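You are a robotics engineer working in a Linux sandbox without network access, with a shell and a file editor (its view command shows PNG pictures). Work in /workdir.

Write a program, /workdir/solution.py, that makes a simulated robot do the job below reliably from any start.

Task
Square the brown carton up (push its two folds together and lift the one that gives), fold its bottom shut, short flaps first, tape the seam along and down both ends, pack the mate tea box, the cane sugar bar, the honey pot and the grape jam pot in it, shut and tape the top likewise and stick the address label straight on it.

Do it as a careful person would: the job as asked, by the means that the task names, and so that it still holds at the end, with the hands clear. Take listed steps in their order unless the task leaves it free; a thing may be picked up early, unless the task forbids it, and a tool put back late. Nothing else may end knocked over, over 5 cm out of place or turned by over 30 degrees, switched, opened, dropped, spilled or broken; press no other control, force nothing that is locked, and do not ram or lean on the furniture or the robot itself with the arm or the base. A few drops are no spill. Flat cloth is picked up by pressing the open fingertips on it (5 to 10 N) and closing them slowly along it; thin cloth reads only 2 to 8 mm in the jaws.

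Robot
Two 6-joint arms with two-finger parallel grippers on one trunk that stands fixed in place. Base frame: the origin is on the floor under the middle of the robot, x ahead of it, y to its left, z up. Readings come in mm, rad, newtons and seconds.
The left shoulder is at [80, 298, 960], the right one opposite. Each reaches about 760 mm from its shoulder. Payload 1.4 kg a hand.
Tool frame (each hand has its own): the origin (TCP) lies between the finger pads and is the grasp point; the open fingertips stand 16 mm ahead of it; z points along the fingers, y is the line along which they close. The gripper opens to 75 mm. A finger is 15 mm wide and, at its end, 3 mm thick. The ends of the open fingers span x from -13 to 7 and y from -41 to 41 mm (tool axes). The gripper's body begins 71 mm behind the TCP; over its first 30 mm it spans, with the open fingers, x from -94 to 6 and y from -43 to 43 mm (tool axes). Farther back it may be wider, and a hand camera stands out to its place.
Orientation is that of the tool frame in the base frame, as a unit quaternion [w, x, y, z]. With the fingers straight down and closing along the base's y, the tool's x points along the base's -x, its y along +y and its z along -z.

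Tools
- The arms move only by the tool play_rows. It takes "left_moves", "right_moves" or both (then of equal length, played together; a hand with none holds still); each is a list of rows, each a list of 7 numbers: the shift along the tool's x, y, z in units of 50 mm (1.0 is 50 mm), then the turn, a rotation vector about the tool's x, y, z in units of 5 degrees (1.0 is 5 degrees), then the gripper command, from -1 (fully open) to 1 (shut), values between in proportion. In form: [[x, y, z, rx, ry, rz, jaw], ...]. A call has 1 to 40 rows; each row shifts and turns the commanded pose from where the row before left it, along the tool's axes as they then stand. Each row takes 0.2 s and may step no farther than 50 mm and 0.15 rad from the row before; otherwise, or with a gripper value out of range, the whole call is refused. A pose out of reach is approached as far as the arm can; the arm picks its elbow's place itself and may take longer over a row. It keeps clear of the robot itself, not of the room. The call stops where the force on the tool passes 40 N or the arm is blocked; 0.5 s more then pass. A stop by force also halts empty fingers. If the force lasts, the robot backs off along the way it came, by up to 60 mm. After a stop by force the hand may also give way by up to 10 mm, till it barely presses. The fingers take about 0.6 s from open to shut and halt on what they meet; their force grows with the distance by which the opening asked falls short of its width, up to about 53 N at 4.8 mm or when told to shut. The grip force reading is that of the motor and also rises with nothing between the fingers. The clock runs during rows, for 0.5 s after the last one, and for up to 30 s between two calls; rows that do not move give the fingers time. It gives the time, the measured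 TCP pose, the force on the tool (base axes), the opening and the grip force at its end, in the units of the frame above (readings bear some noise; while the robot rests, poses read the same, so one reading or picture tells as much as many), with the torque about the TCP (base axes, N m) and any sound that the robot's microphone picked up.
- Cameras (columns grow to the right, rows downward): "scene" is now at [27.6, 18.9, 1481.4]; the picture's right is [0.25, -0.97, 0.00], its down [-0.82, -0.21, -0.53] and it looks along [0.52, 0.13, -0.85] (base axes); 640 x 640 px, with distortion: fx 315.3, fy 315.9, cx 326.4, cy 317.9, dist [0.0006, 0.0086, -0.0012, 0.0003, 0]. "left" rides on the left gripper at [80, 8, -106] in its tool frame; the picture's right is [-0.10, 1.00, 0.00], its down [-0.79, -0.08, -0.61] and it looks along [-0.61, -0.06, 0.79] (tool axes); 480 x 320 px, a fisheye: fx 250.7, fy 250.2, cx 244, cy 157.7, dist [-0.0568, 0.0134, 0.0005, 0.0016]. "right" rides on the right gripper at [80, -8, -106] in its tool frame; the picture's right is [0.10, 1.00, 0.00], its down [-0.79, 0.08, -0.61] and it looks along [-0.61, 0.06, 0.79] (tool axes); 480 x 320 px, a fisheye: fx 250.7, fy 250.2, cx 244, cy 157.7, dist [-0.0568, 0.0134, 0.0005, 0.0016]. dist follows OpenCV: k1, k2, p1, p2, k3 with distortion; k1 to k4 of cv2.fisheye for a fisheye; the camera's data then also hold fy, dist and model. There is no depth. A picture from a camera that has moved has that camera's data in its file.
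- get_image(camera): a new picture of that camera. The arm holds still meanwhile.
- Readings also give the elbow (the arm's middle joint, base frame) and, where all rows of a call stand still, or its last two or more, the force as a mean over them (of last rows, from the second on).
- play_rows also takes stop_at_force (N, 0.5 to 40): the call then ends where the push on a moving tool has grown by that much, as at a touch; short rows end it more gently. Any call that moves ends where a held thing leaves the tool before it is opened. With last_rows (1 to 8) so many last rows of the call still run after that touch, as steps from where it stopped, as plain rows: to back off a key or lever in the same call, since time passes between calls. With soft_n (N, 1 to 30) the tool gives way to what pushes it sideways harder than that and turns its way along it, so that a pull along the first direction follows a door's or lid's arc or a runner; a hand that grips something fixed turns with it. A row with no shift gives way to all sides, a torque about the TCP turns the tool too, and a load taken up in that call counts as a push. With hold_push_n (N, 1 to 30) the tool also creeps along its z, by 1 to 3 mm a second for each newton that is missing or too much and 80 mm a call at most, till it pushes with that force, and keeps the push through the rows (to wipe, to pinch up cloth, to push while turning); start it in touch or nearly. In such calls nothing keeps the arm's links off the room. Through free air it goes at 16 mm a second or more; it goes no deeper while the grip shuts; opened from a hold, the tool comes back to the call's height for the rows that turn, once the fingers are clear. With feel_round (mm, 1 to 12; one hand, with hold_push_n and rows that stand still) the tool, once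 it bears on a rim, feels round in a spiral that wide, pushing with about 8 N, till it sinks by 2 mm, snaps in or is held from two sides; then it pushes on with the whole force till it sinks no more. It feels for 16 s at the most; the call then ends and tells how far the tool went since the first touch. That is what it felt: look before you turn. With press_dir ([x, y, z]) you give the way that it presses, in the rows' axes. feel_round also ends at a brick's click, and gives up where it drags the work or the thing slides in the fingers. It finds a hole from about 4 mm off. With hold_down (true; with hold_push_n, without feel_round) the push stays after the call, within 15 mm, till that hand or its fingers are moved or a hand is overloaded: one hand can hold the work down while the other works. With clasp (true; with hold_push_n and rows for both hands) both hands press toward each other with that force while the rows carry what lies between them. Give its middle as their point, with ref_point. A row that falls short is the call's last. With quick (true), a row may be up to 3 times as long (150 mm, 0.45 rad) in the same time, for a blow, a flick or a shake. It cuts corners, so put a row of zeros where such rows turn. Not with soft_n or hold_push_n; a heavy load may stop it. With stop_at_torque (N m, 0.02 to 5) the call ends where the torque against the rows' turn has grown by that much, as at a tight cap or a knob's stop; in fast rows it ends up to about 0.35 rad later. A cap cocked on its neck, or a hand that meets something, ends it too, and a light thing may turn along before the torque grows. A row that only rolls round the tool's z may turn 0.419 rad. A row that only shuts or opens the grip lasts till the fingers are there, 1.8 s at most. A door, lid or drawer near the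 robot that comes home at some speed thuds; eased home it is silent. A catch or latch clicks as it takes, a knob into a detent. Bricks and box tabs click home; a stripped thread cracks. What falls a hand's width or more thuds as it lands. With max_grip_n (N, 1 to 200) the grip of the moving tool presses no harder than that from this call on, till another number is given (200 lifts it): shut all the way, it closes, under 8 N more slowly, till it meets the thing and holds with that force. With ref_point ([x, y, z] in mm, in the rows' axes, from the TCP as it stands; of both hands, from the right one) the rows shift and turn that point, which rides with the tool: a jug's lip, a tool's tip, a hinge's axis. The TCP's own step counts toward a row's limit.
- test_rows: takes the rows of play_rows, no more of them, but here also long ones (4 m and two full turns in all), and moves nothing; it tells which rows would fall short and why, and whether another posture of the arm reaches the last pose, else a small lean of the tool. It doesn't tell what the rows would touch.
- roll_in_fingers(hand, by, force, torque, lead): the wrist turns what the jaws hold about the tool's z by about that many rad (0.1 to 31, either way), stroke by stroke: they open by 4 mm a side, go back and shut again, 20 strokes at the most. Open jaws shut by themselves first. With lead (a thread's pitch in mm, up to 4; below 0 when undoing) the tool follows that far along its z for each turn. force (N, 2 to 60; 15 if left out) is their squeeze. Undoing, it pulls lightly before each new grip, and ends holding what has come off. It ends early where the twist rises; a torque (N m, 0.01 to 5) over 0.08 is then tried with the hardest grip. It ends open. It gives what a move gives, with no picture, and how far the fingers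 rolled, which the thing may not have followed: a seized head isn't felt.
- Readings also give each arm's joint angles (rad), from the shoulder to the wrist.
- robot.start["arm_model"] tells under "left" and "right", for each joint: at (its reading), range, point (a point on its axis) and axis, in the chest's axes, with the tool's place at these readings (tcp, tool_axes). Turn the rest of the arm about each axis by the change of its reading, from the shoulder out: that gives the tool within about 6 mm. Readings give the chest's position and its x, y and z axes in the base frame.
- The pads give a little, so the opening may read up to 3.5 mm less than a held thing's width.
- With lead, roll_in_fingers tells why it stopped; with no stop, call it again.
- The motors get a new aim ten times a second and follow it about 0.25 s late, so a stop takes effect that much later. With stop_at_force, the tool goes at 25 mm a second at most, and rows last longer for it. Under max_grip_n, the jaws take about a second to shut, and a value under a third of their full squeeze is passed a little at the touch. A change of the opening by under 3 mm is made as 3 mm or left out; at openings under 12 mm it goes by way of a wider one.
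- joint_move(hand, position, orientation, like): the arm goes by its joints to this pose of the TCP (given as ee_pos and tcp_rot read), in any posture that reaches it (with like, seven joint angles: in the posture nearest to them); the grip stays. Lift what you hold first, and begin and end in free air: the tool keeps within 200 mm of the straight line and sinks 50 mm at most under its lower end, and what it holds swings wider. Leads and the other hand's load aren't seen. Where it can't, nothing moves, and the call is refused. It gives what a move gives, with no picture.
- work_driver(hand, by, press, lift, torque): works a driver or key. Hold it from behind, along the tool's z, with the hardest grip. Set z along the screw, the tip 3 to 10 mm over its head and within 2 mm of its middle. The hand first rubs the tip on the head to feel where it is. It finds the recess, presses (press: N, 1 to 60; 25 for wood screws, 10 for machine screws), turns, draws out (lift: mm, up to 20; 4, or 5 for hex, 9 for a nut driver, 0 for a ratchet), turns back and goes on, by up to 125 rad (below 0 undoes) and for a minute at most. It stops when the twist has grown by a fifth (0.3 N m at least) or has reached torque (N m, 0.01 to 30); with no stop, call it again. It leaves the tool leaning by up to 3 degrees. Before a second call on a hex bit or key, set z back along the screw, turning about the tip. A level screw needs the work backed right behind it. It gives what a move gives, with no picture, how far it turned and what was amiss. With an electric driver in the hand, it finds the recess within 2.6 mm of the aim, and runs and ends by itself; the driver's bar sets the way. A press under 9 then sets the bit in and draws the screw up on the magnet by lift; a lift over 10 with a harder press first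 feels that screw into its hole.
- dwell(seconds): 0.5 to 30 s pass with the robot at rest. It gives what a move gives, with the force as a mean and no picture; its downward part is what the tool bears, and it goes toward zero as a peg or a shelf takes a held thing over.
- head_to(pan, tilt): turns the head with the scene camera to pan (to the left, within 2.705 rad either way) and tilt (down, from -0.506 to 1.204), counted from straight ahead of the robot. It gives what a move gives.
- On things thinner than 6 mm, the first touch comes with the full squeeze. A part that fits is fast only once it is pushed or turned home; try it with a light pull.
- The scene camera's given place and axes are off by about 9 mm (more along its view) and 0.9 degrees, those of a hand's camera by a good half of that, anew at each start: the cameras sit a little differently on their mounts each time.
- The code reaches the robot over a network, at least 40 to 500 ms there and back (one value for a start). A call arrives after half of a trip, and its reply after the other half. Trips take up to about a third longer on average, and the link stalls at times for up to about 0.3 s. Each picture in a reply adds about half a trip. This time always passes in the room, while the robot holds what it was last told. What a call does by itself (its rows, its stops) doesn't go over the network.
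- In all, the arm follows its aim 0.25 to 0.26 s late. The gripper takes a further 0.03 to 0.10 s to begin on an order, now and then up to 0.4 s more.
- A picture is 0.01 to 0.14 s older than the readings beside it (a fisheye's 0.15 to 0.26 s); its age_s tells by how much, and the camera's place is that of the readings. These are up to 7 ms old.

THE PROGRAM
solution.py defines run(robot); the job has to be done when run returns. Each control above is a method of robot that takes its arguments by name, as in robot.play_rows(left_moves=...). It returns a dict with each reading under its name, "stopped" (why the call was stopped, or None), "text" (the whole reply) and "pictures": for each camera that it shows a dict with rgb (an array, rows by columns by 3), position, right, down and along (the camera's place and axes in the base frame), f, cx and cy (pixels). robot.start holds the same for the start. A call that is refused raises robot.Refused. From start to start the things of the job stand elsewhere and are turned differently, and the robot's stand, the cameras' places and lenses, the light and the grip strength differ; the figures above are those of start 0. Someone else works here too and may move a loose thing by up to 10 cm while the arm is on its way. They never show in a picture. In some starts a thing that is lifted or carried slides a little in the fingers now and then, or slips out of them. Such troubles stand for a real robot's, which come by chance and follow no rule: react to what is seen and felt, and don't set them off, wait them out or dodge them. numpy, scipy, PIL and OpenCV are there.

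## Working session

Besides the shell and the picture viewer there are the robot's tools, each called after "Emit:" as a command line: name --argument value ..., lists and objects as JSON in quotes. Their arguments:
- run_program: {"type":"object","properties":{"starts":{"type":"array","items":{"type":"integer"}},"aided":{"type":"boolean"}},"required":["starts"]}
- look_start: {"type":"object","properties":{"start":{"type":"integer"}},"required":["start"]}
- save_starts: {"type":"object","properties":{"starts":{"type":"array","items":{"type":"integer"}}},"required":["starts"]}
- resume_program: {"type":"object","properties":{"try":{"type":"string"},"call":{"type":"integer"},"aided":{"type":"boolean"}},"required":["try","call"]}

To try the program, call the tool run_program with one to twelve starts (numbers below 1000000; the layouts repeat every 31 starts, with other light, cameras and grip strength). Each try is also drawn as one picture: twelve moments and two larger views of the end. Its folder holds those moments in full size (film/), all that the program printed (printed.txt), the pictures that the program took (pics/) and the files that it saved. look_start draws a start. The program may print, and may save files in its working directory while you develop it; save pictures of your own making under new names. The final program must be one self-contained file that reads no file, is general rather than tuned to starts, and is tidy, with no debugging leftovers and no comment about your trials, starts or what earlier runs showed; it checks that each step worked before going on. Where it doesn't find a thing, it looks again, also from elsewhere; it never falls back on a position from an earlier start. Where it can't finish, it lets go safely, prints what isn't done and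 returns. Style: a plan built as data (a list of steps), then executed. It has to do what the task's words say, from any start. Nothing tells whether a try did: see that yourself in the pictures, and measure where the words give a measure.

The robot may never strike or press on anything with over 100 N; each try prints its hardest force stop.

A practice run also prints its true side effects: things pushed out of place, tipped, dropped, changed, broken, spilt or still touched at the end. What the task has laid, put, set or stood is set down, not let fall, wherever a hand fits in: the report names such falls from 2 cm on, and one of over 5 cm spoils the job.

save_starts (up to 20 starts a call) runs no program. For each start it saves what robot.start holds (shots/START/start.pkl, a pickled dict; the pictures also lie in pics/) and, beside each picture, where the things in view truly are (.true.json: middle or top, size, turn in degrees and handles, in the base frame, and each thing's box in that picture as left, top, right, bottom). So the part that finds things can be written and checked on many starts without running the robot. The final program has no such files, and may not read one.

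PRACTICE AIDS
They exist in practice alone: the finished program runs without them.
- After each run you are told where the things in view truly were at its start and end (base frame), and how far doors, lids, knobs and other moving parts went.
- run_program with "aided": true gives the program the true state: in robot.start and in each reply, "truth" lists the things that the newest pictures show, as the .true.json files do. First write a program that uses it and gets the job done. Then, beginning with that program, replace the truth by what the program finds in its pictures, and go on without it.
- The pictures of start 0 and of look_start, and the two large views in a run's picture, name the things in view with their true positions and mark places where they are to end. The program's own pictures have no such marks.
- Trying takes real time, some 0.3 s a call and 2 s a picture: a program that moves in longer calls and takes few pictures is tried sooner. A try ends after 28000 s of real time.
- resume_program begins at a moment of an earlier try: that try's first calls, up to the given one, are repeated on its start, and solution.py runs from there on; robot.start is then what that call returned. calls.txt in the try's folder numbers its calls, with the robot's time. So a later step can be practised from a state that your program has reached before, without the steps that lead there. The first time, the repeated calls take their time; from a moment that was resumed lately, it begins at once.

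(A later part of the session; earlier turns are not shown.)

```bash
cd /workdir; for s in 13 17; do echo "== $s"; grep " sq \|square the" runs/107_start$s/out.txt | cut -c1-120 | sed 's/  */ /g' | awk 'NR<=62'; done 2>&1 | awk '{printf "%s\n",$0}' | head -110
```

```text
== 13
#118 sq [-122.6 0.4 20.5] [280.3 3.7 19. ] F [0 1 0] w15.0 sl 0.32 ln -0.24
#119 sq [-123.5 0.4 18.5] [275.1 -3.1 12.5] F [1 1 1] w15.0 sl 0.34 ln -0.23
#120 sq [-123.7 0.5 17.1] [278. -0.6 17.8] F [0 0 1] w15.0 sl 0.33 ln -0.24
#121 sq [-131.5 -2.5 -0.4] [279.3 0.4 0.2] F [0 1 -3] w15.0 sl 0.33 ln -0.24
#122 sq [-116.5 -2.5 5.3] [260.9 -0.7 1.4] F [-3 0 -3] w14.8 sl 0.34 ln -0.24
#123 sq [-115.1 -4. 6.6] [258.6 -0.6 1.4] F [-7 0 -3] w14.5 sl 0.34 ln -0.24
#124 sq [-116. -3.8 6.2] [251.6 -0.7 61.9] F [-7 0 -1] w14.5 sl 0.29 ln -0.24
#125 sq [-115.5 -3.9 6.7] [250.6 -0.7 64.1] F [-9 1 -2] w14.2 sl 0.29 ln -0.24
#126 sq [-115.3 -4. 6.7] [249.2 -1.2 62.3] F [-11 0 -2] w14.0 sl 0.29 ln -0.24
#127 sq [-115. -3.9 7. ] [247.8 -1.8 61.6] F [-13 0 -1] w14.0 sl 0.30 ln -0.24
#128 sq [-48.6 -3.3 59.8] [151.6 -12. 74.2] F [-1 -1 2] w15.0 sl 0.55 ln -0.14
#129 sq [-96.7 -5.1 17.2] [179.6 -3.6 108.7] F [0 0 0] w15.0 sl 0.53 ln -0.19
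#130 sq [-104.8 -5.1 11. ] [151.3 -6.7 128.7] F [0 0 0] w15.0 sl 0.50 ln -0.19
#131 sq [-109.4 -4.4 8.2] [122.9 -6.7 137.7] F [0 0 0] w15.0 sl 0.46 ln -0.20
#132 sq [-110.1 -3.6 8.1] [ 89.8 -1.5 140.9] F [0 0 -1] w15.0 sl 0.43 ln -0.11
#133 sq [-110. -3.5 8.1] [ 52.1 1.8 135.3] F [0 0 -1] w15.0 sl 0.40 ln 0.01
#134 sq [-113. -2.1 7.7] [113.9 -1.4 139.4] F [0 0 1] w15.0 sl 0.40 ln -0.10
#135 sq [-114.5 -1. 7.6] [169.3 1.6 135.9] F [0 1 0] w15.0 sl 0.40 ln -0.23
#136 sq [-149.8 -3.3 5.6] [225.1 0.2 126.1] F [0 0 1] w15.0 sl 0.38 ln -0.49
#140 TROUBLE square the carton up: the carton stayed flat [('succeeds', 2632), ('square_up', 1926)]
#153 sq [-123.8 0.7 19.2] [279.7 2.6 22.4] F [0 0 -2] w18.0 sl 0.33 ln -0.12
#154 sq [-123.9 0. 17.2] [275.7 -3.2 12.3] F [0 0 0] w18.0 sl 0.34 ln -0.11
#155 sq [-123.7 0.1 17.3] [277.9 -1.1 17.2] F [0 0 0] w18.0 sl 0.34 ln -0.12
#156 sq [-129. -2.2 1.4] [279. 1.6 0.8] F [0 0 -3] w18.0 sl 0.33 ln -0.12
#157 sq [-124.9 -1.7 2.9] [254.1 -0.1 1. ] F [-2 0 -2] w17.8 sl 0.36 ln -0.12
#158 sq [-123.5 -1.9 1.9] [252.1 0.2 1. ] F [-6 0 -2] w17.5 sl 0.36 ln -0.12
#159 sq [-123.7 -1.9 1.9] [246.4 -0.5 59.9] F [-7 0 0] w17.5 sl 0.46 ln -0.12
#160 sq [-123. -2.1 2. ] [245.5 -0.3 61.4] F [-9 0 -1] w17.5 sl 0.46 ln -0.12
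#161 sq [-122.5 -2.5 2.1] [243.4 -1. 64.1] F [-10 0 -2] w17.2 sl 0.47 ln -0.11
#162 sq [-121.9 -2.5 2.4] [231.3 -1.1 69.4] F [-11 0 -3] w17.2 sl 0.51 ln -0.10
#163 sq [-124.1 -2. 1.9] [204.3 -2.5 107.8] F [-4 0 -1] w17.8 sl 0.47 ln -0.10
#164 sq [-124.6 -1.7 1.6] [168.5 -0.8 133.2] F [-3 0 -2] w17.8 sl 0.45 ln -0.11
#165 sq [-125.2 -0.1 1.3] [135.6 0.6 144.8] F [-2 0 -3] w18.0 sl 0.42 ln -0.11
#166 sq [-124.8 -1.2 1.6] [110.4 1.1 147.2] F [-5 0 -5] w17.8 sl 0.38 ln -0.02
#167 sq [-125.2 -1.1 1.5] [ 78.3 0.8 130.2] F [-5 0 -2] w17.5 sl 0.34 ln 0.01
#168 sq [-125.8 -0.7 1.4] [112.1 -1.9 144.9] F [0 0 -1] w18.0 sl 0.41 ln -0.11
#169 sq [-126.4 0.3 1.4] [169.1 2.3 145.7] F [-1 0 -3] w18.0 sl 0.41 ln -0.14
#170 sq [-151.8 -1.7 7. ] [225.3 0.6 130.2] F [0 0 0] w18.0 sl 0.42 ln -0.24
== 17
#109 sq [-125. -28.9 20.7] [279. -29.2 20.4] F [0 0 -1] w8.0 sl 0.33 ln -0.25
#110 sq [-122.3 -29.1 19.2] [278.2 -30.9 16. ] F [0 0 0] w8.0 sl 0.33 ln -0.24
#111 sq [-126.5 -32.1 -0.6] [278.1 -31.6 1.3] F [0 1 -3] w8.0 sl 0.33 ln -0.23
#112 sq [-121.1 -31.9 -0.2] [254.3 -31.5 3.5] F [-3 0 -1] w8.0 sl 0.48 ln -0.24
#113 sq [-120.3 -32.4 -0. ] [251.5 -31.7 3.2] F [-6 0 -1] w7.8 sl 0.49 ln -0.23
#114 sq [-120.4 -32.7 -0.3] [246.5 -32. 55.6] F [-7 0 1] w7.6 sl 0.30 ln -0.23
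#115 sq [-104.4 -34.4 6.6] [183.8 -41.6 66.6] F [1 0 2] w8.0 sl 0.43 ln -0.21
#116 sq [-107.2 -34. 3.3] [180.1 -45.7 100.7] F [0 0 1] w8.0 sl 0.47 ln -0.45
#117 sq [-108.4 -32.6 2.6] [151.6 -44.2 121.1] F [1 0 0] w8.0 sl 0.44 ln -0.45
#118 sq [-114.5 -31.7 0.3] [122.5 -42.5 130.9] F [1 0 1] w8.0 sl 0.40 ln -0.46
#119 sq [-114.8 -31.4 0.3] [ 86.5 -43.7 136. ] F [0 0 -1] w8.0 sl 0.38 ln -0.46
#120 sq [-115.7 -31.5 0.3] [ 50.8 -44.1 129.4] F [0 0 -1] w8.0 sl 0.35 ln -0.46
#121 sq [-120.2 -30.9 -0.8] [111.7 -34.7 135.1] F [1 -1 2] w8.0 sl 0.35 ln -0.48
#122 sq [-121.4 -30.4 -0.5] [167.2 -29.7 133.1] F [0 -1 2] w8.0 sl 0.36 ln -0.50
#123 sq [-141. -31.8 7.1] [223.4 -29.2 129.4] F [0 -1 1] w8.0 sl 0.38 ln -0.50
#127 TROUBLE square the carton up: the carton stayed flat [('succeeds', 2632), ('square_up', 1926)]
#141 sq [-123.9 -29.2 20.6] [277.7 -30.1 18.4] F [0 0 0] w18.1 sl 0.33 ln -0.25
#142 sq [-122.3 -29.5 18.9] [276.9 -29.5 18.7] F [0 0 0] w18.1 sl 0.33 ln -0.24
#143 sq [-126. -31.9 -1.3] [277.1 -31.2 2.6] F [0 1 -3] w17.8 sl 0.33 ln -0.24
#144 sq [-121.4 -32.7 -0.9] [257.5 -30.6 2.9] F [-3 0 -2] w17.6 sl 0.34 ln -0.24
#145 sq [-120.5 -33.1 -0.6] [255. -30.6 3.9] F [-7 0 -2] w17.4 sl 0.34 ln -0.24
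#146 sq [-110.1 -36.9 2.2] [201.2 -40.1 57.3] F [0 0 3] w18.1 sl 0.40 ln -0.20
#147 sq [-99. -35. 5.4] [190.2 -42. 62.1] F [0 0 1] w18.1 sl 0.44 ln -0.20
#148 sq [-104.6 -33.1 2.2] [178.9 -45.1 99.4] F [1 -1 2] w18.1 sl 0.47 ln -0.45
#149 sq [-109.6 -32.6 0.7] [151.1 -44. 120.4] F [1 0 1] w18.1 sl 0.43 ln -0.45
#150 sq [-113.3 -33.2 -1. ] [122.1 -43.3 128.2] F [1 -1 1] w18.1 sl 0.40 ln -0.45
#151 sq [-113.1 -32. -0.1] [ 86.4 -42.6 135.7] F [0 0 -1] w18.1 sl 0.38 ln -0.47
#152 sq [-113.2 -32. -0.1] [ 49.5 -42.5 128.4] F [0 0 -1] w18.1 sl 0.35 ln -0.46
#153 sq [-117.6 -30.4 -0.8] [112.8 -32.6 137.2] F [1 0 1] w18.1 sl 0.35 ln -0.48
#154 sq [-118.6 -30.2 -1.2] [167.6 -28.9 132.4] F [1 -1 1] w18.1 sl 0.36 ln -0.50
#155 sq [-141.5 -33.5 4.2] [224.1 -29.8 130.8] F [0 0 0] w18.1 sl 0.38 ln -0.50
#159 TROUBLE square the carton up: the carton stayed flat [('succeeds', 2632), ('square_up', 1926)]
#165 sq [-122.1 -28.2 19.2] [275.7 -28.5 21.2] F [0 0 0] w13.0 sl 0.33 ln -0.25
#166 sq [-122.5 -28.2 19.3] [277.5 -29.1 17.2] F [0 0 0] w13.0 sl 0.33 ln -0.24
#167 sq [-125.6 -31.6 -1.2] [277.4 -32.7 1.4] F [0 1 -3] w12.8 sl 0.33 ln -0.23
#168 sq [-120. -29.7 -0.9] [256.8 -31. 1.9] F [-3 0 -2] w12.8 sl 0.34 ln -0.24
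#169 sq [-118.9 -30.3 -0.7] [254.8 -30.9 2.6] F [-6 0 -2] w12.6 sl 0.35 ln -0.24
#170 sq [-118.9 -30.3 -0.5] [249.9 -33.6 54.5] F [-7 0 1] w12.4 sl 0.30 ln -0.22
#171 sq [-118.5 -30.4 -0.4] [248.2 -33. 57.4] F [-9 0 0] w12.2 sl 0.30 ln -0.23
#172 sq [-118. -30.5 -0.4] [245.7 -31.9 62.7] F [-11 1 -2] w12.2 sl 0.30 ln -0.23
#173 sq [-117.5 -30.7 -0.5] [245. -31. 63.2] F [-13 1 -2] w12.0 sl 0.30 ln -0.23
#174 sq [-117.4 -31.1 -0.2] [235.9 -33.1 64.1] F [-14 1 -3] w12.0 sl 0.33 ln -0.23
#175 sq [-119.6 -30.2 -0.3] [214.7 -30. 103.9] F [-6 0 -1] w12.6 sl 0.39 ln -0.49
#176 sq [-120. -30.2 -0.8] [171.7 -28. 136.4] F [-4 0 -3] w12.8 sl 0.39 ln -0.51
#177 sq [-120.2 -30.2 -1. ] [132.6 -26.8 150.6] F [-2 0 -4] w12.8 sl 0.38 ln -0.52
#178 sq [-120.2 -30.1 -0.9] [ 90.7 -28.5 151.5] F [-1 0 -3] w13.0 sl 0.36 ln -0.52
#179 sq [-121.6 -29.4 -0.9] [ 60. -33.6 136.4] F [-2 0 -2] w12.8 sl 0.33 ln -0.49
#180 sq [-122.5 -29.1 -1.1] [107.1 -24.2 150.2] F [1 -1 -1] w13.0 sl 0.36 ln -0.52
#181 sq [-122.8 -28.5 -1.4] [169.5 -20.1 148.6] F [0 0 -2] w13.0 sl 0.35 ln -0.54
#182 sq [-140.8 -30.8 5.8] [222.7 -29.6 129.4] F [0 -1 1] w13.0 sl 0.37 ln -0.50
```

```bash
cd /workdir; python3 - <<'EOF'
import re,glob
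for f in sorted(glob.glob('runs/107_*/out.txt')):
    rows=[re.findall(r'-?\d+\.?\d*',l) for l in open(f) if ' sq ' in l]
    o=[];k=0
    rows=[list(map(float,r)) for r in rows]
    for i,r in enumerate(rows):
        if r[6]<12 and r[4]>262 and i+1<len(rows) and rows[i+1][4]<262:
            g=rows[i:i+12]; print(f[9:-8].ljust(8),'w%.0f sl%.2f ln%.2f'%tuple(g[1][10:13]),'L z%.0f'%r[3],'z0 %.1f'%r[6],' '.join('%.0f,%.0f,%.0f'%(x[6]-r[6],-x[7],x[4]-x[1]-370) for x in g[1:] if x[6]<90 and x[4]>200))
EOF
for s in 10 14 20; do grep -h "CLASP\|clasp " runs/107_start$s/out.txt | sed 's/  */ /g; s/\[ /[/g' | cut -c1-150; done
```

```text
start10  w8 sl0.51 ln0.01 L z-0 z0 0.7 1,2,2 1,6,-1 57,6,-7 60,8,-9 61,10,-11 65,10,-21
start13  w15 sl0.34 ln-0.24 L z-0 z0 0.2 1,3,7 1,7,4 62,7,-2 64,9,-4 62,11,-6 61,13,-7
start13  w18 sl0.36 ln-0.12 L z1 z0 0.8 0,2,9 0,6,6 59,7,0 61,9,-2 63,10,-4 69,11,-17
start14  w8 sl0.51 ln-0.12 L z-0 z0 2.1 1,3,4 1,6,1 57,7,-4 58,9,-5 59,11,-7 60,12,-9 73,13,-22
start17  w8 sl0.48 ln-0.24 L z-1 z0 1.3 2,3,5 2,6,2 54,7,-3
start17  w18 sl0.34 ln-0.24 L z-1 z0 2.6 0,3,9 1,7,6 55,-0,-59
start17  w13 sl0.34 ln-0.24 L z-1 z0 1.4 0,3,7 1,6,4 53,7,-1 56,9,-3 61,11,-6 62,13,-8 63,14,-17
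start2   w15 sl0.36 ln-0.12 L z2 z0 2.7 0,2,6 1,6,3 54,7,-2 57,9,-4 59,11,-5 59,12,-7 59,14,-8 66,15,-19
start20  w8 sl0.51 ln-0.00 L z-1 z0 0.6 1,2,3 2,6,-0 59,7,-6 60,9,-8 61,11,-9 65,11,-20
start22  w8 sl0.51 ln-0.00 L z-2 z0 1.5 1,2,3 2,6,0 59,7,-6 61,9,-8 62,10,-10 66,10,-20
start25  w8 sl0.51 ln-0.00 L z2 z0 2.4 1,1,3 2,5,-0 60,6,-6 62,8,-8 62,10,-9 62,12,-11 69,11,-23
start28  w8 sl0.51 ln-0.12 L z-0 z0 1.3 1,2,3 1,6,-0 59,7,-6 61,9,-8 62,11,-10 63,12,-11 67,13,-22
start5   w8 sl0.51 ln-0.01 L z1 z0 2.3 0,2,4 -0,5,0 59,6,-5 60,8,-7 60,10,-8 65,10,-19
start6   w8 sl0.51 ln-0.00 L z-0 z0 1.8 2,1,2 2,5,-1 59,6,-6 62,8,-9 62,10,-10 62,12,-11 74,12,-26
start9   w8 sl0.51 ln0.00 L z-1 z0 0.1 1,2,1 1,5,-2 59,6,-8 60,8,-10 62,10,-12 66,10,-20
CLASP 8
#230 clasp [448 -24 866] ang 0 y [-25 -51 0] low -1 l[-89 -78 -23] z888 M[1 1 -3] r[-92 76 -25] z891 M[-1 -1 1]
#232 clasp [447 -24 867] ang 0 y [-25 -51 0] low -1 l[-90 -75 -23] z889 M[5 6 -3] r[-93 74 -27] z893 M[-3 -7 0]
#234 clasp [448 -21 888] ang 13 y [-23 -52 0] low -2 l[-89 -75 -25] z932 M[2 6 0] r[-93 74 -28] z934 M[-2 -7 -1]
#236 clasp [442 -19 901] ang 27 y [-22 -53 0] low -2 l[-90 -75 -27] z967 M[3 7 -4] r[-93 75 -28] z968 M[-4 -7 0]
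#238 clasp [432 -13 909] ang 43 y [-19 -54 -2] low -1 l[-92 -75 -27] z993 M[1 7 0] r[-93 75 -27] z990 M[-2 -6 -2]
#240 clasp [423 -11 910] ang 54 y [-17 -55 -1] low 4 l[-93 -75 -26] z1002 M[0 7 -2] r[-93 76 -27] z999 M[-2 -6 -1]
#242 clasp [415 -12 906] ang 63 y [-14 -55 -2] low 7 l[-93 -75 -25] z1002 M[-1 8 -3] r[-93 75 -26] z998 M[-4 -6 -2]
#244 clasp [407 -14 894] ang 71 y [-13 -56 -1] low 5 l[-93 -75 -25] z991 M[3 7 1] r[-94 75 -26] z989 M[-1 -6 -1]
#246 clasp [406 -14 883] ang 72 y [-12 -56 -1] low -5 l[-93 -75 -25] z979 M[-1 6 -1] r[-93 76 -26] z978 M[0 -7 1]
#248 clasp [423 -19 867] ang 81 y [-12 -56 0] low -5 l[-92 -75 -25] z961 M[-3 7 -2] r[-93 75 -26] z962 M[0 -6 0]
#250 clasp [441 -22 854] ang 90 y [-12 -56 0] low -2 l[-91 -74 -25] z944 M[0 7 2] r[-91 75 -25] z944 M[-6 -6 0]
#252 clasp [441 -22 853] ang 90 y [-12 -56 0] low -3 l[-88 -79 -27] z941 M[0 0 0] r[-85 79 -26] z938 M[1 1 1]
CLASP 6
#278 clasp [450 -25 866] ang 0 y [-24 -52 0] low -1 l[-88 -78 -23] z889 M[0 0 -3] r[-92 78 -25] z891 M[-1 -2 0]
#280 clasp [450 -25 866] ang 0 y [-24 -52 0] low -1 l[-89 -76 -23] z889 M[3 3 -2] r[-93 76 -26] z892 M[-2 -5 -1]
#282 clasp [452 -22 887] ang 12 y [-21 -53 0] low -1 l[-88 -76 -26] z930 M[2 4 -1] r[-93 76 -27] z932 M[1 -3 -1]
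#284 clasp [450 -21 902] ang 27 y [-20 -54 1] low -2 l[-89 -76 -27] z966 M[1 4 -1] r[-94 76 -27] z969 M[-1 -4 -3]
#286 clasp [436 -13 908] ang 46 y [-17 -55 -1] low -0 l[-90 -77 -28] z992 M[1 6 -2] r[-95 76 -27] z993 M[-2 -5 -1]
#288 clasp [432 -12 911] ang 55 y [-16 -55 -1] low 7 l[-90 -76 -28] z1002 M[2 4 -1] r[-95 77 -27] z1003 M[-2 -5 -1]
#290 clasp [427 -13 907] ang 63 y [-14 -56 -1] low 10 l[-90 -77 -27] z1000 M[0 6 -2] r[-95 76 -26] z1002 M[-3 -5 0]
#292 clasp [423 -15 895] ang 71 y [-12 -56 0] low 8 l[-90 -76 -27] z990 M[0 6 -3] r[-95 76 -26] z993 M[-5 -5 -3]
#294 clasp [420 -14 884] ang 72 y [-12 -56 -1] low -3 l[-91 -77 -27] z979 M[3 4 2] r[-95 76 -26] z981 M[0 -4 1]
#296 clasp [440 -19 869] ang 81 y [-11 -56 -1] low -3 l[-89 -76 -27] z962 M[-1 6 -1] r[-95 76 -26] z964 M[-6 -5 -2]
#298 clasp [457 -23 854] ang 90 y [-12 -56 -1] low -3 l[-87 -76 -27] z940 M[-4 6 -1] r[-94 76 -26] z947 M[-4 -5 0]
#300 clasp [457 -23 853] ang 90 y [-12 -56 -1] low -3 l[-86 -81 -30] z940 M[-5 2 -1] r[-93 80 -29] z945 M[5 0 0]
CLASP 7
#253 clasp [446 -24 866] ang 0 y [-25 -52 0] low -1 l[-90 -78 -20] z886 M[-1 1 1] r[-94 76 -27] z893 M[0 -1 0]
#255 clasp [447 -25 867] ang 0 y [-25 -52 0] low -1 l[-91 -76 -21] z887 M[1 6 0] r[-95 74 -29] z895 M[-3 -6 0]
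#257 clasp [451 -22 887] ang 13 y [-23 -52 0] low -1 l[-90 -76 -23] z929 M[3 6 -2] r[-95 75 -29] z936 M[-4 -5 -1]
#259 clasp [451 -20 902] ang 27 y [-22 -53 1] low -2 l[-90 -76 -23] z963 M[2 6 -2] r[-95 75 -28] z971 M[-3 -7 -2]
#261 clasp [443 -15 909] ang 45 y [-19 -54 -1] low 0 l[-92 -76 -24] z990 M[2 6 0] r[-95 75 -27] z993 M[-2 -5 0]
#263 clasp [442 -13 913] ang 54 y [-17 -55 -1] low 8 l[-92 -76 -23] z1002 M[-1 8 -3] r[-94 75 -26] z1003 M[-3 -6 -2]
#265 clasp [440 -14 909] ang 62 y [-15 -55 -1] low 11 l[-92 -76 -23] z1001 M[-2 7 -2] r[-94 75 -25] z1003 M[-4 -6 -2]
#267 clasp [437 -16 897] ang 70 y [-13 -56 0] low 8 l[-92 -76 -23] z990 M[-3 7 -3] r[-93 76 -25] z993 M[-3 -6 -2]
#269 clasp [437 -16 887] ang 71 y [-13 -56 0] low -2 l[-92 -76 -23] z980 M[4 7 2] r[-94 76 -25] z983 M[-1 -7 0]
#271 clasp [458 -21 870] ang 79 y [-13 -56 0] low -5 l[-91 -76 -22] z964 M[-4 8 -2] r[-93 75 -24] z965 M[-3 -8 0]
#273 clasp [474 -25 854] ang 90 y [-12 -56 0] low -3 l[-91 -75 -22] z944 M[-2 7 0] r[-91 75 -24] z944 M[-8 -6 -2]
#275 clasp [475 -24 853] ang 90 y [-13 -56 0] low -3 l[-86 -79 -21] z939 M[-6 2 -2] r[-90 79 -24] z942 M[1 0 0]
```

```bash
cd /workdir; for s in 2 28 9; do echo "== $s"; grep -n "" runs/107_start$s/out.txt | grep -v " sq \|clasp\| roll " | sed -n '/set_on_bottom done/,$p' | grep -v "find \(honey\|jam\|label\|gun\)" | cut -c1-150 | head -26; done
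```

```text
== 2
129:== #326 set_on_bottom done t=803 cpu 3
130:#327 find tea scene [330 495  36] 0.78 [-3 -2  0]
131:#327 TROUBLE pack the tea: there is no room or reach to move the tea [('pack', 2621), ('pack', 2363), ('take_goods', 2307), ('sound', 1476)]
132:#328 LOOK 210/0.96 C[457 -34 793] yaw -75 up [ 0  0 57] corner 90 U[-1  2 -3  5] L[90 90 90 90] ERR [-2 -1 -1] 0 -0 [-1  1 -4  4] 
133:#329 find tea scene [330 496  36] 0.77 [-3 -1  0]
134:#329 find sugar scene [511 493 105] 0.89 [-1  1 -1]
139:== #329 take_stock_again done t=803 cpu 2
140:#330 find tea scene [330 496  36] 0.74 [-3 -1  0]
141:#332 confirm tea left [334 498  36] 0.99 [1 1 0]
142:#334 confirm tea left [334 498  36] 1.00 [1 1 0]
143:#344 MOVED mate tea box [333. 497. 793.] -> [333. 498. 768.] 0 since 343
144:#350 find tea scene [329 496  36] 0.75 [-3 -1  0]
145:#350 TROUBLE pack the tea: there is no room or reach to move the tea [('pack', 2621), ('pack', 2363), ('take_goods', 2307), ('sound', 1476)]
146:#351 LOOK 209/0.96 C[457 -34 793] yaw -75 up [ 0  0 57] corner 90 U[-1  2 -3  5] L[90 90 90 90] ERR [-2 -1 -1] 0 -0 [-1  1 -4  5] 
147:#352 find tea scene [329 496  36] 0.73 [-3 -1  0]
148:#352 find sugar scene [511 493 105] 0.89 [-1  1 -1]
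153:== #352 take_stock_again done t=842 cpu 1
154:#353 find tea scene [329 496  36] 0.74 [-3 -1  0]
155:#355 confirm tea left [332 499  36] 0.99 [0 2 0]
156:#357 confirm tea left [332 499  36] 0.99 [0 2 0]
157:#370 MOVED mate tea box [334. 499. 793.] -> [335. 500. 770.] 0 since 369
158:#372 MOVED mate tea box [334. 499. 768.] -> [335. 499. 761.] 0 since 371
159:#376 find tea scene [332 498  36] 0.75 [-3 -1  0]
160:#376 TROUBLE pack the tea: there is no room or reach to move the tea [('pack', 2621), ('pack', 2363), ('take_goods', 2307), ('sound', 1476)]
161:#377 LOOK 211/0.97 C[457 -34 793] yaw -75 up [ 0  0 57] corner 90 U[-1  2 -3  5] L[90 90 90 90] ERR [-2  0 -1] 0 -0 [-2  1 -3  5] 
162:#378 find tea scene [332 498  35] 0.75 [-3 -1 -1]
== 28
159:== #408 set_on_bottom done t=923 cpu 3
160:#418 LOOK 373/0.97 374/0.97 C[476 -24 792] yaw -76 up [ 0  0 57] corner 90 U[-2  2 -3  0] L[90 90 90 90] ERR [-2  0 -1] -0 -1 [-2  1 -3  0] 
161:== #418 bring_within_reach done t=952 cpu 7
162:#419 find tea scene [603 303 176] 0.57 [-1  0 -4]
163:#419 TROUBLE pack the tea: there is no room or reach to move the tea [('pack', 2362), ('park_goods', 2341), ('take_goods', 2307), ('sound', 1476)]
164:#420 LOOK 375/0.97 C[476 -24 792] yaw -76 up [ 0  0 57] corner 90 U[-2  2 -3  0] L[90 90 90 90] ERR [-2  0 -1] -0 -1 [-2  1 -3  0] 
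165:#421 find tea scene [604 304  -3] 0.60 [0  1 -3]
166:#421 find sugar scene [505 481  22] 0.90 [1 5 1]
171:== #421 take_stock_again done t=952 cpu 2
172:#431 LOOK 372/0.96 372/0.96 C[471 -18 792] yaw -77 up [ 0  0 57] corner 90 U[-1  1 -2  0] L[90 90 90 90] ERR [-2 -1 -1] -1 -1 [-1  0 -2  0] 
173:== #431 bring_within_reach done t=985 cpu 6
174:#432 find tea scene [604 303  -3] 0.57 [0  0 -3]
175:#434 confirm tea left [604 304   0] 0.99 [0 1 0]
176:#436 confirm tea left [605 304   0] 0.99 [1 1 0]
177:#460 MOVED mate tea box [509. -61. 804.] -> [509. -60. 775.] 11 since 459
178:#469 LOOK 342/0.94 C[473 -22 792] yaw -77 up [ 0  0 57] corner 90 U[-1  1 -4  0] L[90 90 90 90] ERR [-2 -1 -1] -1 -1 [-1 -1 -4  1] 
179:packed tea [50  25 -25] -2 0 469
180:== #469 pack done t=1050 cpu 4
181:#470 find sugar scene [505 481  22] 0.91 [1 5 1]
182:#472 confirm sugar left [505 478  21] 1.00 [1 2 0]
183:#474 confirm sugar left [507 478  21] 1.00 [3 2 0]
184:#486 MOVED cane sugar bar [503. 477. 791.] -> [503. 477. 767.] 0 since 485
185:#493 find sugar scene [504 481  22] 0.92 [1 5 1]
186:#493 TROUBLE pack the sugar: there is no room or reach to move the sugar [('pack', 2621), ('pack', 2363), ('take_goods', 2307), ('sound', 1476)]
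187:#494 LOOK 342/0.94 C[474 -22 792] yaw -76 up [ 0  0 57] corner 90 U[ 0  0 -3  2] L[90 90 90 90] ERR [-2 -1 -1] -1 -1 [ 0 -1 -4  3] 
188:#495 find sugar scene [504 481  22] 0.92 [1 5 1]
== 9
116:== #317 set_on_bottom done t=773 cpu 5
117:#327 LOOK 323/0.97 323/0.97 C[474 -24 792] yaw -78 up [ 0  0 57] corner 90 U[ 0  0 -3  1] L[90 90 90 90] ERR [-2  0 -1] -1 -1 [ 0 -1 -3  1] 
118:== #327 bring_within_reach done t=802 cpu 4
119:#328 find tea scene [598 377   7] 0.86 [-3  2  0]
120:#328 TROUBLE pack the tea: there is no room or reach to move the tea [('pack', 2362), ('park_goods', 2341), ('take_goods', 2307), ('sound', 1476)]
121:#329 LOOK 323/0.96 C[474 -24 792] yaw -78 up [ 0  0 57] corner 90 U[ 0  0 -3  1] L[90 90 90 90] ERR [-2  0 -1] -1 -1 [ 0 -1 -3  1] 
122:#330 find tea scene [598 377   7] 0.84 [-3  2  0]
123:#330 find sugar scene [479 409 153] 0.96 [-2  3  0]
128:== #330 take_stock_again done t=802 cpu 2
129:#340 LOOK 323/0.96 323/0.96 C[468 -18 792] yaw -77 up [ 0  0 57] corner 90 U[-1  0 -3  1] L[90 90 90 90] ERR [-2  0 -1] -1 -1 [-1 -1 -3  0] 
130:== #340 bring_within_reach done t=834 cpu 4
131:#341 find tea scene [598 377   7] 0.86 [-3  2  0]
132:#343 confirm tea left [599 375   7] 0.98 [-2  0  0]
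133:#345 confirm tea left [600 375   7] 0.99 [-1  0  0]
134:#361 MOVED mate tea box [507. -64. 806.] -> [509. -65. 774.] 11 since 360
135:#370 LOOK 296/0.94 C[469 -19 792] yaw -77 up [ 0  0 57] corner 90 U[ 0  0 -4  6] L[90 90 90 90] ERR [-3  0 -1] -1 -1 [ 0 -2 -4  6] 
136:packed tea [55  28 -25] -2 0 370
137:== #370 pack done t=890 cpu 4
138:#371 find sugar scene [479 409 153] 0.96 [-2  3  0]
139:#373 confirm sugar left [482 404 153] 1.00 [1 -2  0]
140:#375 confirm sugar left [482 404 153] 1.00 [1 -2  0]
141:#391 MOVED cane sugar bar [451. -76. 805.] -> [451. -76. 773.] 5 since 390
142:#397 MOVED mate tea box [511. -65. 768.] -> [520. -65. 768.] 0 since 396
143:#400 LOOK 297/0.95 C[458 -19 792] yaw -75 up [ 0  0 57] corner 90 U[-2  2 -3 -1] L[90 90 90 90] ERR [-4  1 -1] -1 -1 [-2  1 -3  0] 
144:packed sugar [53 -30 -28] -3 0 400
145:== #400 pack done t=948 cpu 4
```

```bash
cd /workdir; wc -l src/*.py; ls dev runs | tail -50; cat src/64_goods_plans.py
```

```text
   124 src/10_geometry.py
    44 src/15_camera.py
   219 src/20_arm.py
   207 src/30_motion.py
   177 src/40_things.py
   358 src/50_vision.py
    76 src/55_eyes.py
   305 src/60_plans.py
   136 src/62_gun_plans.py
    71 src/64_goods_plans.py
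    37 src/66_label_plans.py
    88 src/70_job.py
   251 src/72_carton_steps.py
   205 src/74_tape_steps.py
    69 src/76_goods_steps.py
    55 src/78_label_steps.py
    77 src/80_plan.py
  2499 total
085_start9
086_start9
087_start9
088_start9
089_start9
090_start9
091_start9
092_start9
093_start9
094_start9
095_start9
096_start0
096_start1
096_start10
096_start13
096_start17
096_start5
097_start5
098_start1
099_start5
100_start5
101_start1
102_start1
103_start0
103_start10
103_start13
103_start17
103_start22
105_start0
105_start10
105_start12
105_start17
105_start2
105_start22
105_start28
105_start4
106_start28
106_start9
107_start10
107_start13
107_start14
107_start17
107_start2
107_start20
107_start22
107_start25
107_start28
107_start5
107_start6
107_start9
# ---------------------------------------------------------------- ways of handling the goods

PLACES_IN_CARTON = {"tea": (54, 31), "sugar": (58, -32), "honey": (-74, -17), "jam": (-49, 35)}
GRIP_DEPTH, PAD_MIDDLE = 18, 11
WORKING_ROOM = Box((520, -10, TABLE), (500, 480, 200))


class Held:
    """One of the goods in a hand whose fingertips are at this point, with these axes."""

    weight = 1.0

    def __init__(self, name, pose, point, axes):
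        length, width, height = GOODS[name]
        middles = vec(*pose[:2], TABLE + height / 2) + heading(pose[2]) * np.linspace(-1, 1, 3)[:, None] * (length - width) / 2
        self.balls = np.column_stack([(middles - point) @ axes + TIP, np.full(3, width * 0.62)])
        self.name, self.width, self.centre, self.way_back = name, width, self.balls[1, :3], None

    def is_held(self, opening):
        return self.width - 8 < opening < self.width + 9


def moving_path(name, pose, point, yaw, taking, leaving, high, tilts, leans, skews):
    """A hand's path down to one of the goods, and down from `high` to set it at this point and yaw.

    `taking` and `leaving` are the obstacles at the two places. A box may be taken askew by one of the skews."""
    length, width, height = GOODS[name]
    grips = (range(0, 360, 30), (-16, -8, 0), [0], [0]) if name in POTS else ((0, 180), [0], (0, 20), skews)
    turn, swing, place, askew, half, tilt, lean = grid(*grips, (0, 180), tilts, leans)
    first, last = rot_z(pose[2] + turn + half), rot_z(yaw) @ rot_x(lean) @ rot_z(half + swing)
    dislike = abs(tilt) / 100 + abs(lean) / 30 + place / 100 + abs(askew) / 12
    grip = X * (place + PAD_MIDDLE * np.sin(tilt * DEG) * (name in POTS))[:, None] + Z * (height - GRIP_DEPTH)
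    starts, ends = vec(*pose[:2], TABLE) + np.einsum("kij,kj->ki", first, grip), point + np.einsum("kij,kj->ki", last, grip)
    square, first, last = first @ pointing(0, tilt), first @ pointing(0, tilt, askew), last @ pointing(0, tilt)
    stations = [(starts - first[:, :, 2] * back + Z * z, first, taking, dislike) for back, z in ((70, 15), (35, 8), (0, 0), (0, 70))]
    stations += [(ends + Z * z, last, leaving, dislike) for z in np.linspace(high, 5, 6)]
    cost, path = easiest(Path(hand, stations, width + 12, stride=360, roomy=12, rigid=True) for hand in HANDS)
    pick = path.picks[0]
    return cost, path, Held(name, pose, starts[pick], square[pick]), vec(*point[:2], yaw)


def packing_path(name, pose, carton, things):
    """The path that takes one of the goods to its place in the carton."""
    point = carton.place(*PLACES_IN_CARTON[name], CARD - HEIGHT / 2)
    return moving_path(name, pose, point, bearing(carton.axes[:, 0]), FLOOR + things + carton.boxes(),
                       FLOOR + things + carton.boxes(work=range(12), by=FINGERS), HEIGHT + FLAP + 20,
                       (-20, 0, 15, 25, 30, 35, 40), range(-10, 11, 5), (-7, 0, 7))


def squaring_room(flat, fixtures):
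    """The room that the flat carton and the hands at its folds need, and more if it has to be shifted first."""
    axes = rot_z(bearing(flat.axes[:, 0]))
    if squaring_paths(flat, fixtures)[0] > 5:
        return [Can(flat.centre, 270, 200)]
    return [Box(flat.centre, (410, 290, 200), axes), Box(flat.centre, (600, 120, 200), axes)]


def parking_plan(name, pose, things, reserved, carton):
    """Takes one of the goods to a spot outside the reserved room, from which it can be packed in this carton."""
    spots = np.column_stack(grid(np.arange(things.near + 55, 680, 25), np.arange(things.right + 60, things.left - 60, 25), [TABLE]))
    room = np.min([thing.distance(spots + Z * 20) for thing in things + reserved], axis=0) - GOODS[name][0] / 2
    dislike = strain(90, room, 45) + norm(spots[:, :2] - pose[:2]) / 250 + abs(spots[:, 0] - 480) / 400

    def plan(index, turn):
        spot = spots[index]
        yaw = bearing(spot - arm_base(HANDS[int(spot[1] < 0)])) + turn
        cost, *rest = moving_path(name, pose, spot, yaw, FLOOR + things, FLOOR + things, 70, range(-30, 71, 10), [0],
                                  range(-18, 19, 9))
        return (cost + dislike[index] + (cost < 20 and packing_path(name, vec(*spot[:2], yaw), carton, things)[0] / 2), *rest)

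    return cheapest((plan(index, turn) for index in dislike.argsort() for turn in ([0] if name in POTS else (0, -45, 45))), 4, 12)
```

```bash
cd /workdir; cat src/76_goods_steps.py; cat src/80_plan.py
```

```text
# ---------------------------------------------------------------- steps with the goods


def take_goods(job, name, plan):
    """Takes one of the goods as the plan for its pose has it; gives the hand's path and the thing's new pose."""
    arms = job.arms
    job.locate(name)
    for stop, within in ((0, 30), (1, 9)):
        path, *_ = sound(plan(job.poses[name]), "move the " + name)
        arms.begin({path.hand: path.q[stop]}, job.everything(), FULL_OPENING)
        job.confirm(name, path.hand, within)
    path, held, pose = sound(plan(job.poses[name]), "move the " + name)
    hand = path.hand
    arms.begin({hand: path.q[1]}, job.everything(), FULL_OPENING)
    for q in path.q[1:3]:
        arms.play({hand: q}, 12)
        arms.settle({hand: q}, 2.5)
    arms.grip(0, hand, max_grip_n=25)
    arms.grip(0, hand)
    if not held.is_held(arms.opening(hand)):
        raise Trouble(f"the fingers missed the {name}")
    arms.load[hand], held.way_back = held, path.q[3:1:-1]
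    arms.play({hand: path.q[3]}, 15)
    return path, pose


def set_down(job, hand, stops):
    """Lowers what the hand holds through these postures, and lets go of it once it stands."""
    arms, held = job.arms, job.arms.load[hand]
    arms.travel(hand, stops[0], job.everything(), pace=30)
    for q in stops[1:]:
        arms.play({hand: q}, 12)
        if arms.tip(hand)[2] > place_of(hand, q)[2] + 18:
            raise Trouble(f"the {held.name} met something on its way down")
        arms.settle({hand: q}, 2.5)
    arms.load[hand] = None
    arms.play({hand: backed(hand, stops[-1], -Z * 7)}, 6)
    arms.grip(held.width + 12, hand, max_grip_n=200)
    arms.play({hand: stops[-2::-1]}, 15)


def park_goods(job, name, reserved, carton):
    path, pose = take_goods(job, name, lambda pose: parking_plan(name, pose, job.around(name), reserved, carton))
    set_down(job, path.hand, path.q[[4, 7, 9]])
    job.poses[name] = pose


def clear_away(job):
    """Moves the goods that are in the way of the work, or that could not be packed from where they stand."""
    reserved = [WORKING_ROOM] + squaring_room(job.carton, job.around(*GOODS))
    place = closing_places(job.around(*GOODS), 90)[0]
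    for name in [*GOODS] * 2:
        pose, things = job.poses[name], job.around(name)
        room = min(box.distance(vec(*pose[:2], TABLE)) for box in reserved)
        if room < GOODS[name][0] / 2 - 10 or packing_path(name, pose, place, things)[0] > 6:
            if parking_plan(name, pose, things, reserved, place)[0] <= 20:
                park_goods(job, name, reserved, place)


def pack(job, name):
    if name in job.packed:
        return
    if packing_path(name, job.poses[name], job.carton, job.around(name))[0] > 8 or job.attempt == 2:
        park_goods(job, name, [WORKING_ROOM], job.carton)
    path, _ = take_goods(job, name, lambda pose: packing_path(name, pose, job.carton, job.around(name)))
    set_down(job, path.hand, path.q[4:])
    job.packed.append(name)
    del job.poses[name]
    job.look_at_carton()
# ---------------------------------------------------------------- the plan
# Each stage is a list of steps. After a trouble the hands are freed, and the stage is gone through anew.

SHUTTING = [bring_within_reach, fold_short_flaps, fold_long_flaps]
TAPING = [turn_for_taping, ready_gun, tape_seam]
PLAN = [("find the things", [survey]),
        ("lay the tape gun ready", [turn_gun]),
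        ("make room for the work", [clear_away]),
        ("square the carton up", [shift_flat, square_up, stand_bottom_up, true_up]),
        ("fold the bottom shut", SHUTTING),
        ("tape the bottom", TAPING + [note_bottom_taped]),
        ("turn the carton over", [put_gun_aside, upend, set_on_bottom]),
        *[("pack the " + name, [bring_within_reach, partial(pack, name=name)]) for name in GOODS],
        ("fold the top shut", SHUTTING),
        ("tape the top", TAPING),
        ("put the tape gun back", [put_gun_aside, put_gun_back]),
        ("stick the label on", [stick_label, smooth_label])]
ATTEMPTS = 5


def draw_off(job, hand):
    """Takes a hand off whatever it was at; it keeps hold of a load."""
    arms, load = job.arms, job.arms.load[hand]
    if load and not load.is_held(arms.opening(hand)):
        job.poses[load.name], arms.load[hand] = vec(*arms.tip(hand)[:2], 0), None
    if arms.is_parked(hand):
        return
    arms.relax(hand)
    if arms.load[hand]:
        arms.shift({hand: Z * np.clip(TABLE + 300 - arms.tip(hand, load.centre)[2], 0, 200)})
    else:
        opening = arms.opening(hand)
        arms.grip(min(opening + 30 * (opening > 1), FULL_OPENING), hand, max_grip_n=200)
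        arms.shift({hand: Z * 35 - arms.pose(hand)[1][:, 2] * 50})


def free_hands(job):
    """Takes the hands off their work, puts back what they hold and parks them."""
    arms = job.arms
    for hand in sorted(HANDS, key=lambda hand: not arms.load[hand]):
        draw_off(job, hand)
    for hand, load in list(arms.load.items()):
        if isinstance(load, GunGrip):
            lay_gun(job, job.gun_home if job.gun_ready is None else job.gun_ready)
        elif load:
            set_down(job, hand, load.way_back)
    job.park()


def take_stock_again(job):
    if job.carton and job.label_on is None:
        job.look_at_carton()
        job.poses |= find_things(job.eyes.look(), job.poses, job.carton, job.poses)


def succeeds(job, steps, what):
    try:
        for step in steps:
            step(job)
    except Trouble as trouble:
        print(f"Trouble in trying to {what}: {trouble}.")
        return False
    return True


def run(robot):
    arms = Arms(robot)
    job = Job(arms, Eyes(arms))
    for number, (what, steps) in enumerate(PLAN):
        for job.attempt in range(ATTEMPTS):
            if succeeds(job, [free_hands, take_stock_again] * bool(job.attempt) + steps, what):
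                break
        else:
            succeeds(job, [free_hands], "free the hands")
            print("Not done:", "; ".join(what for what, _ in PLAN[number:]) + ".")
            return
    print("The carton is packed, taped and labelled.")
```

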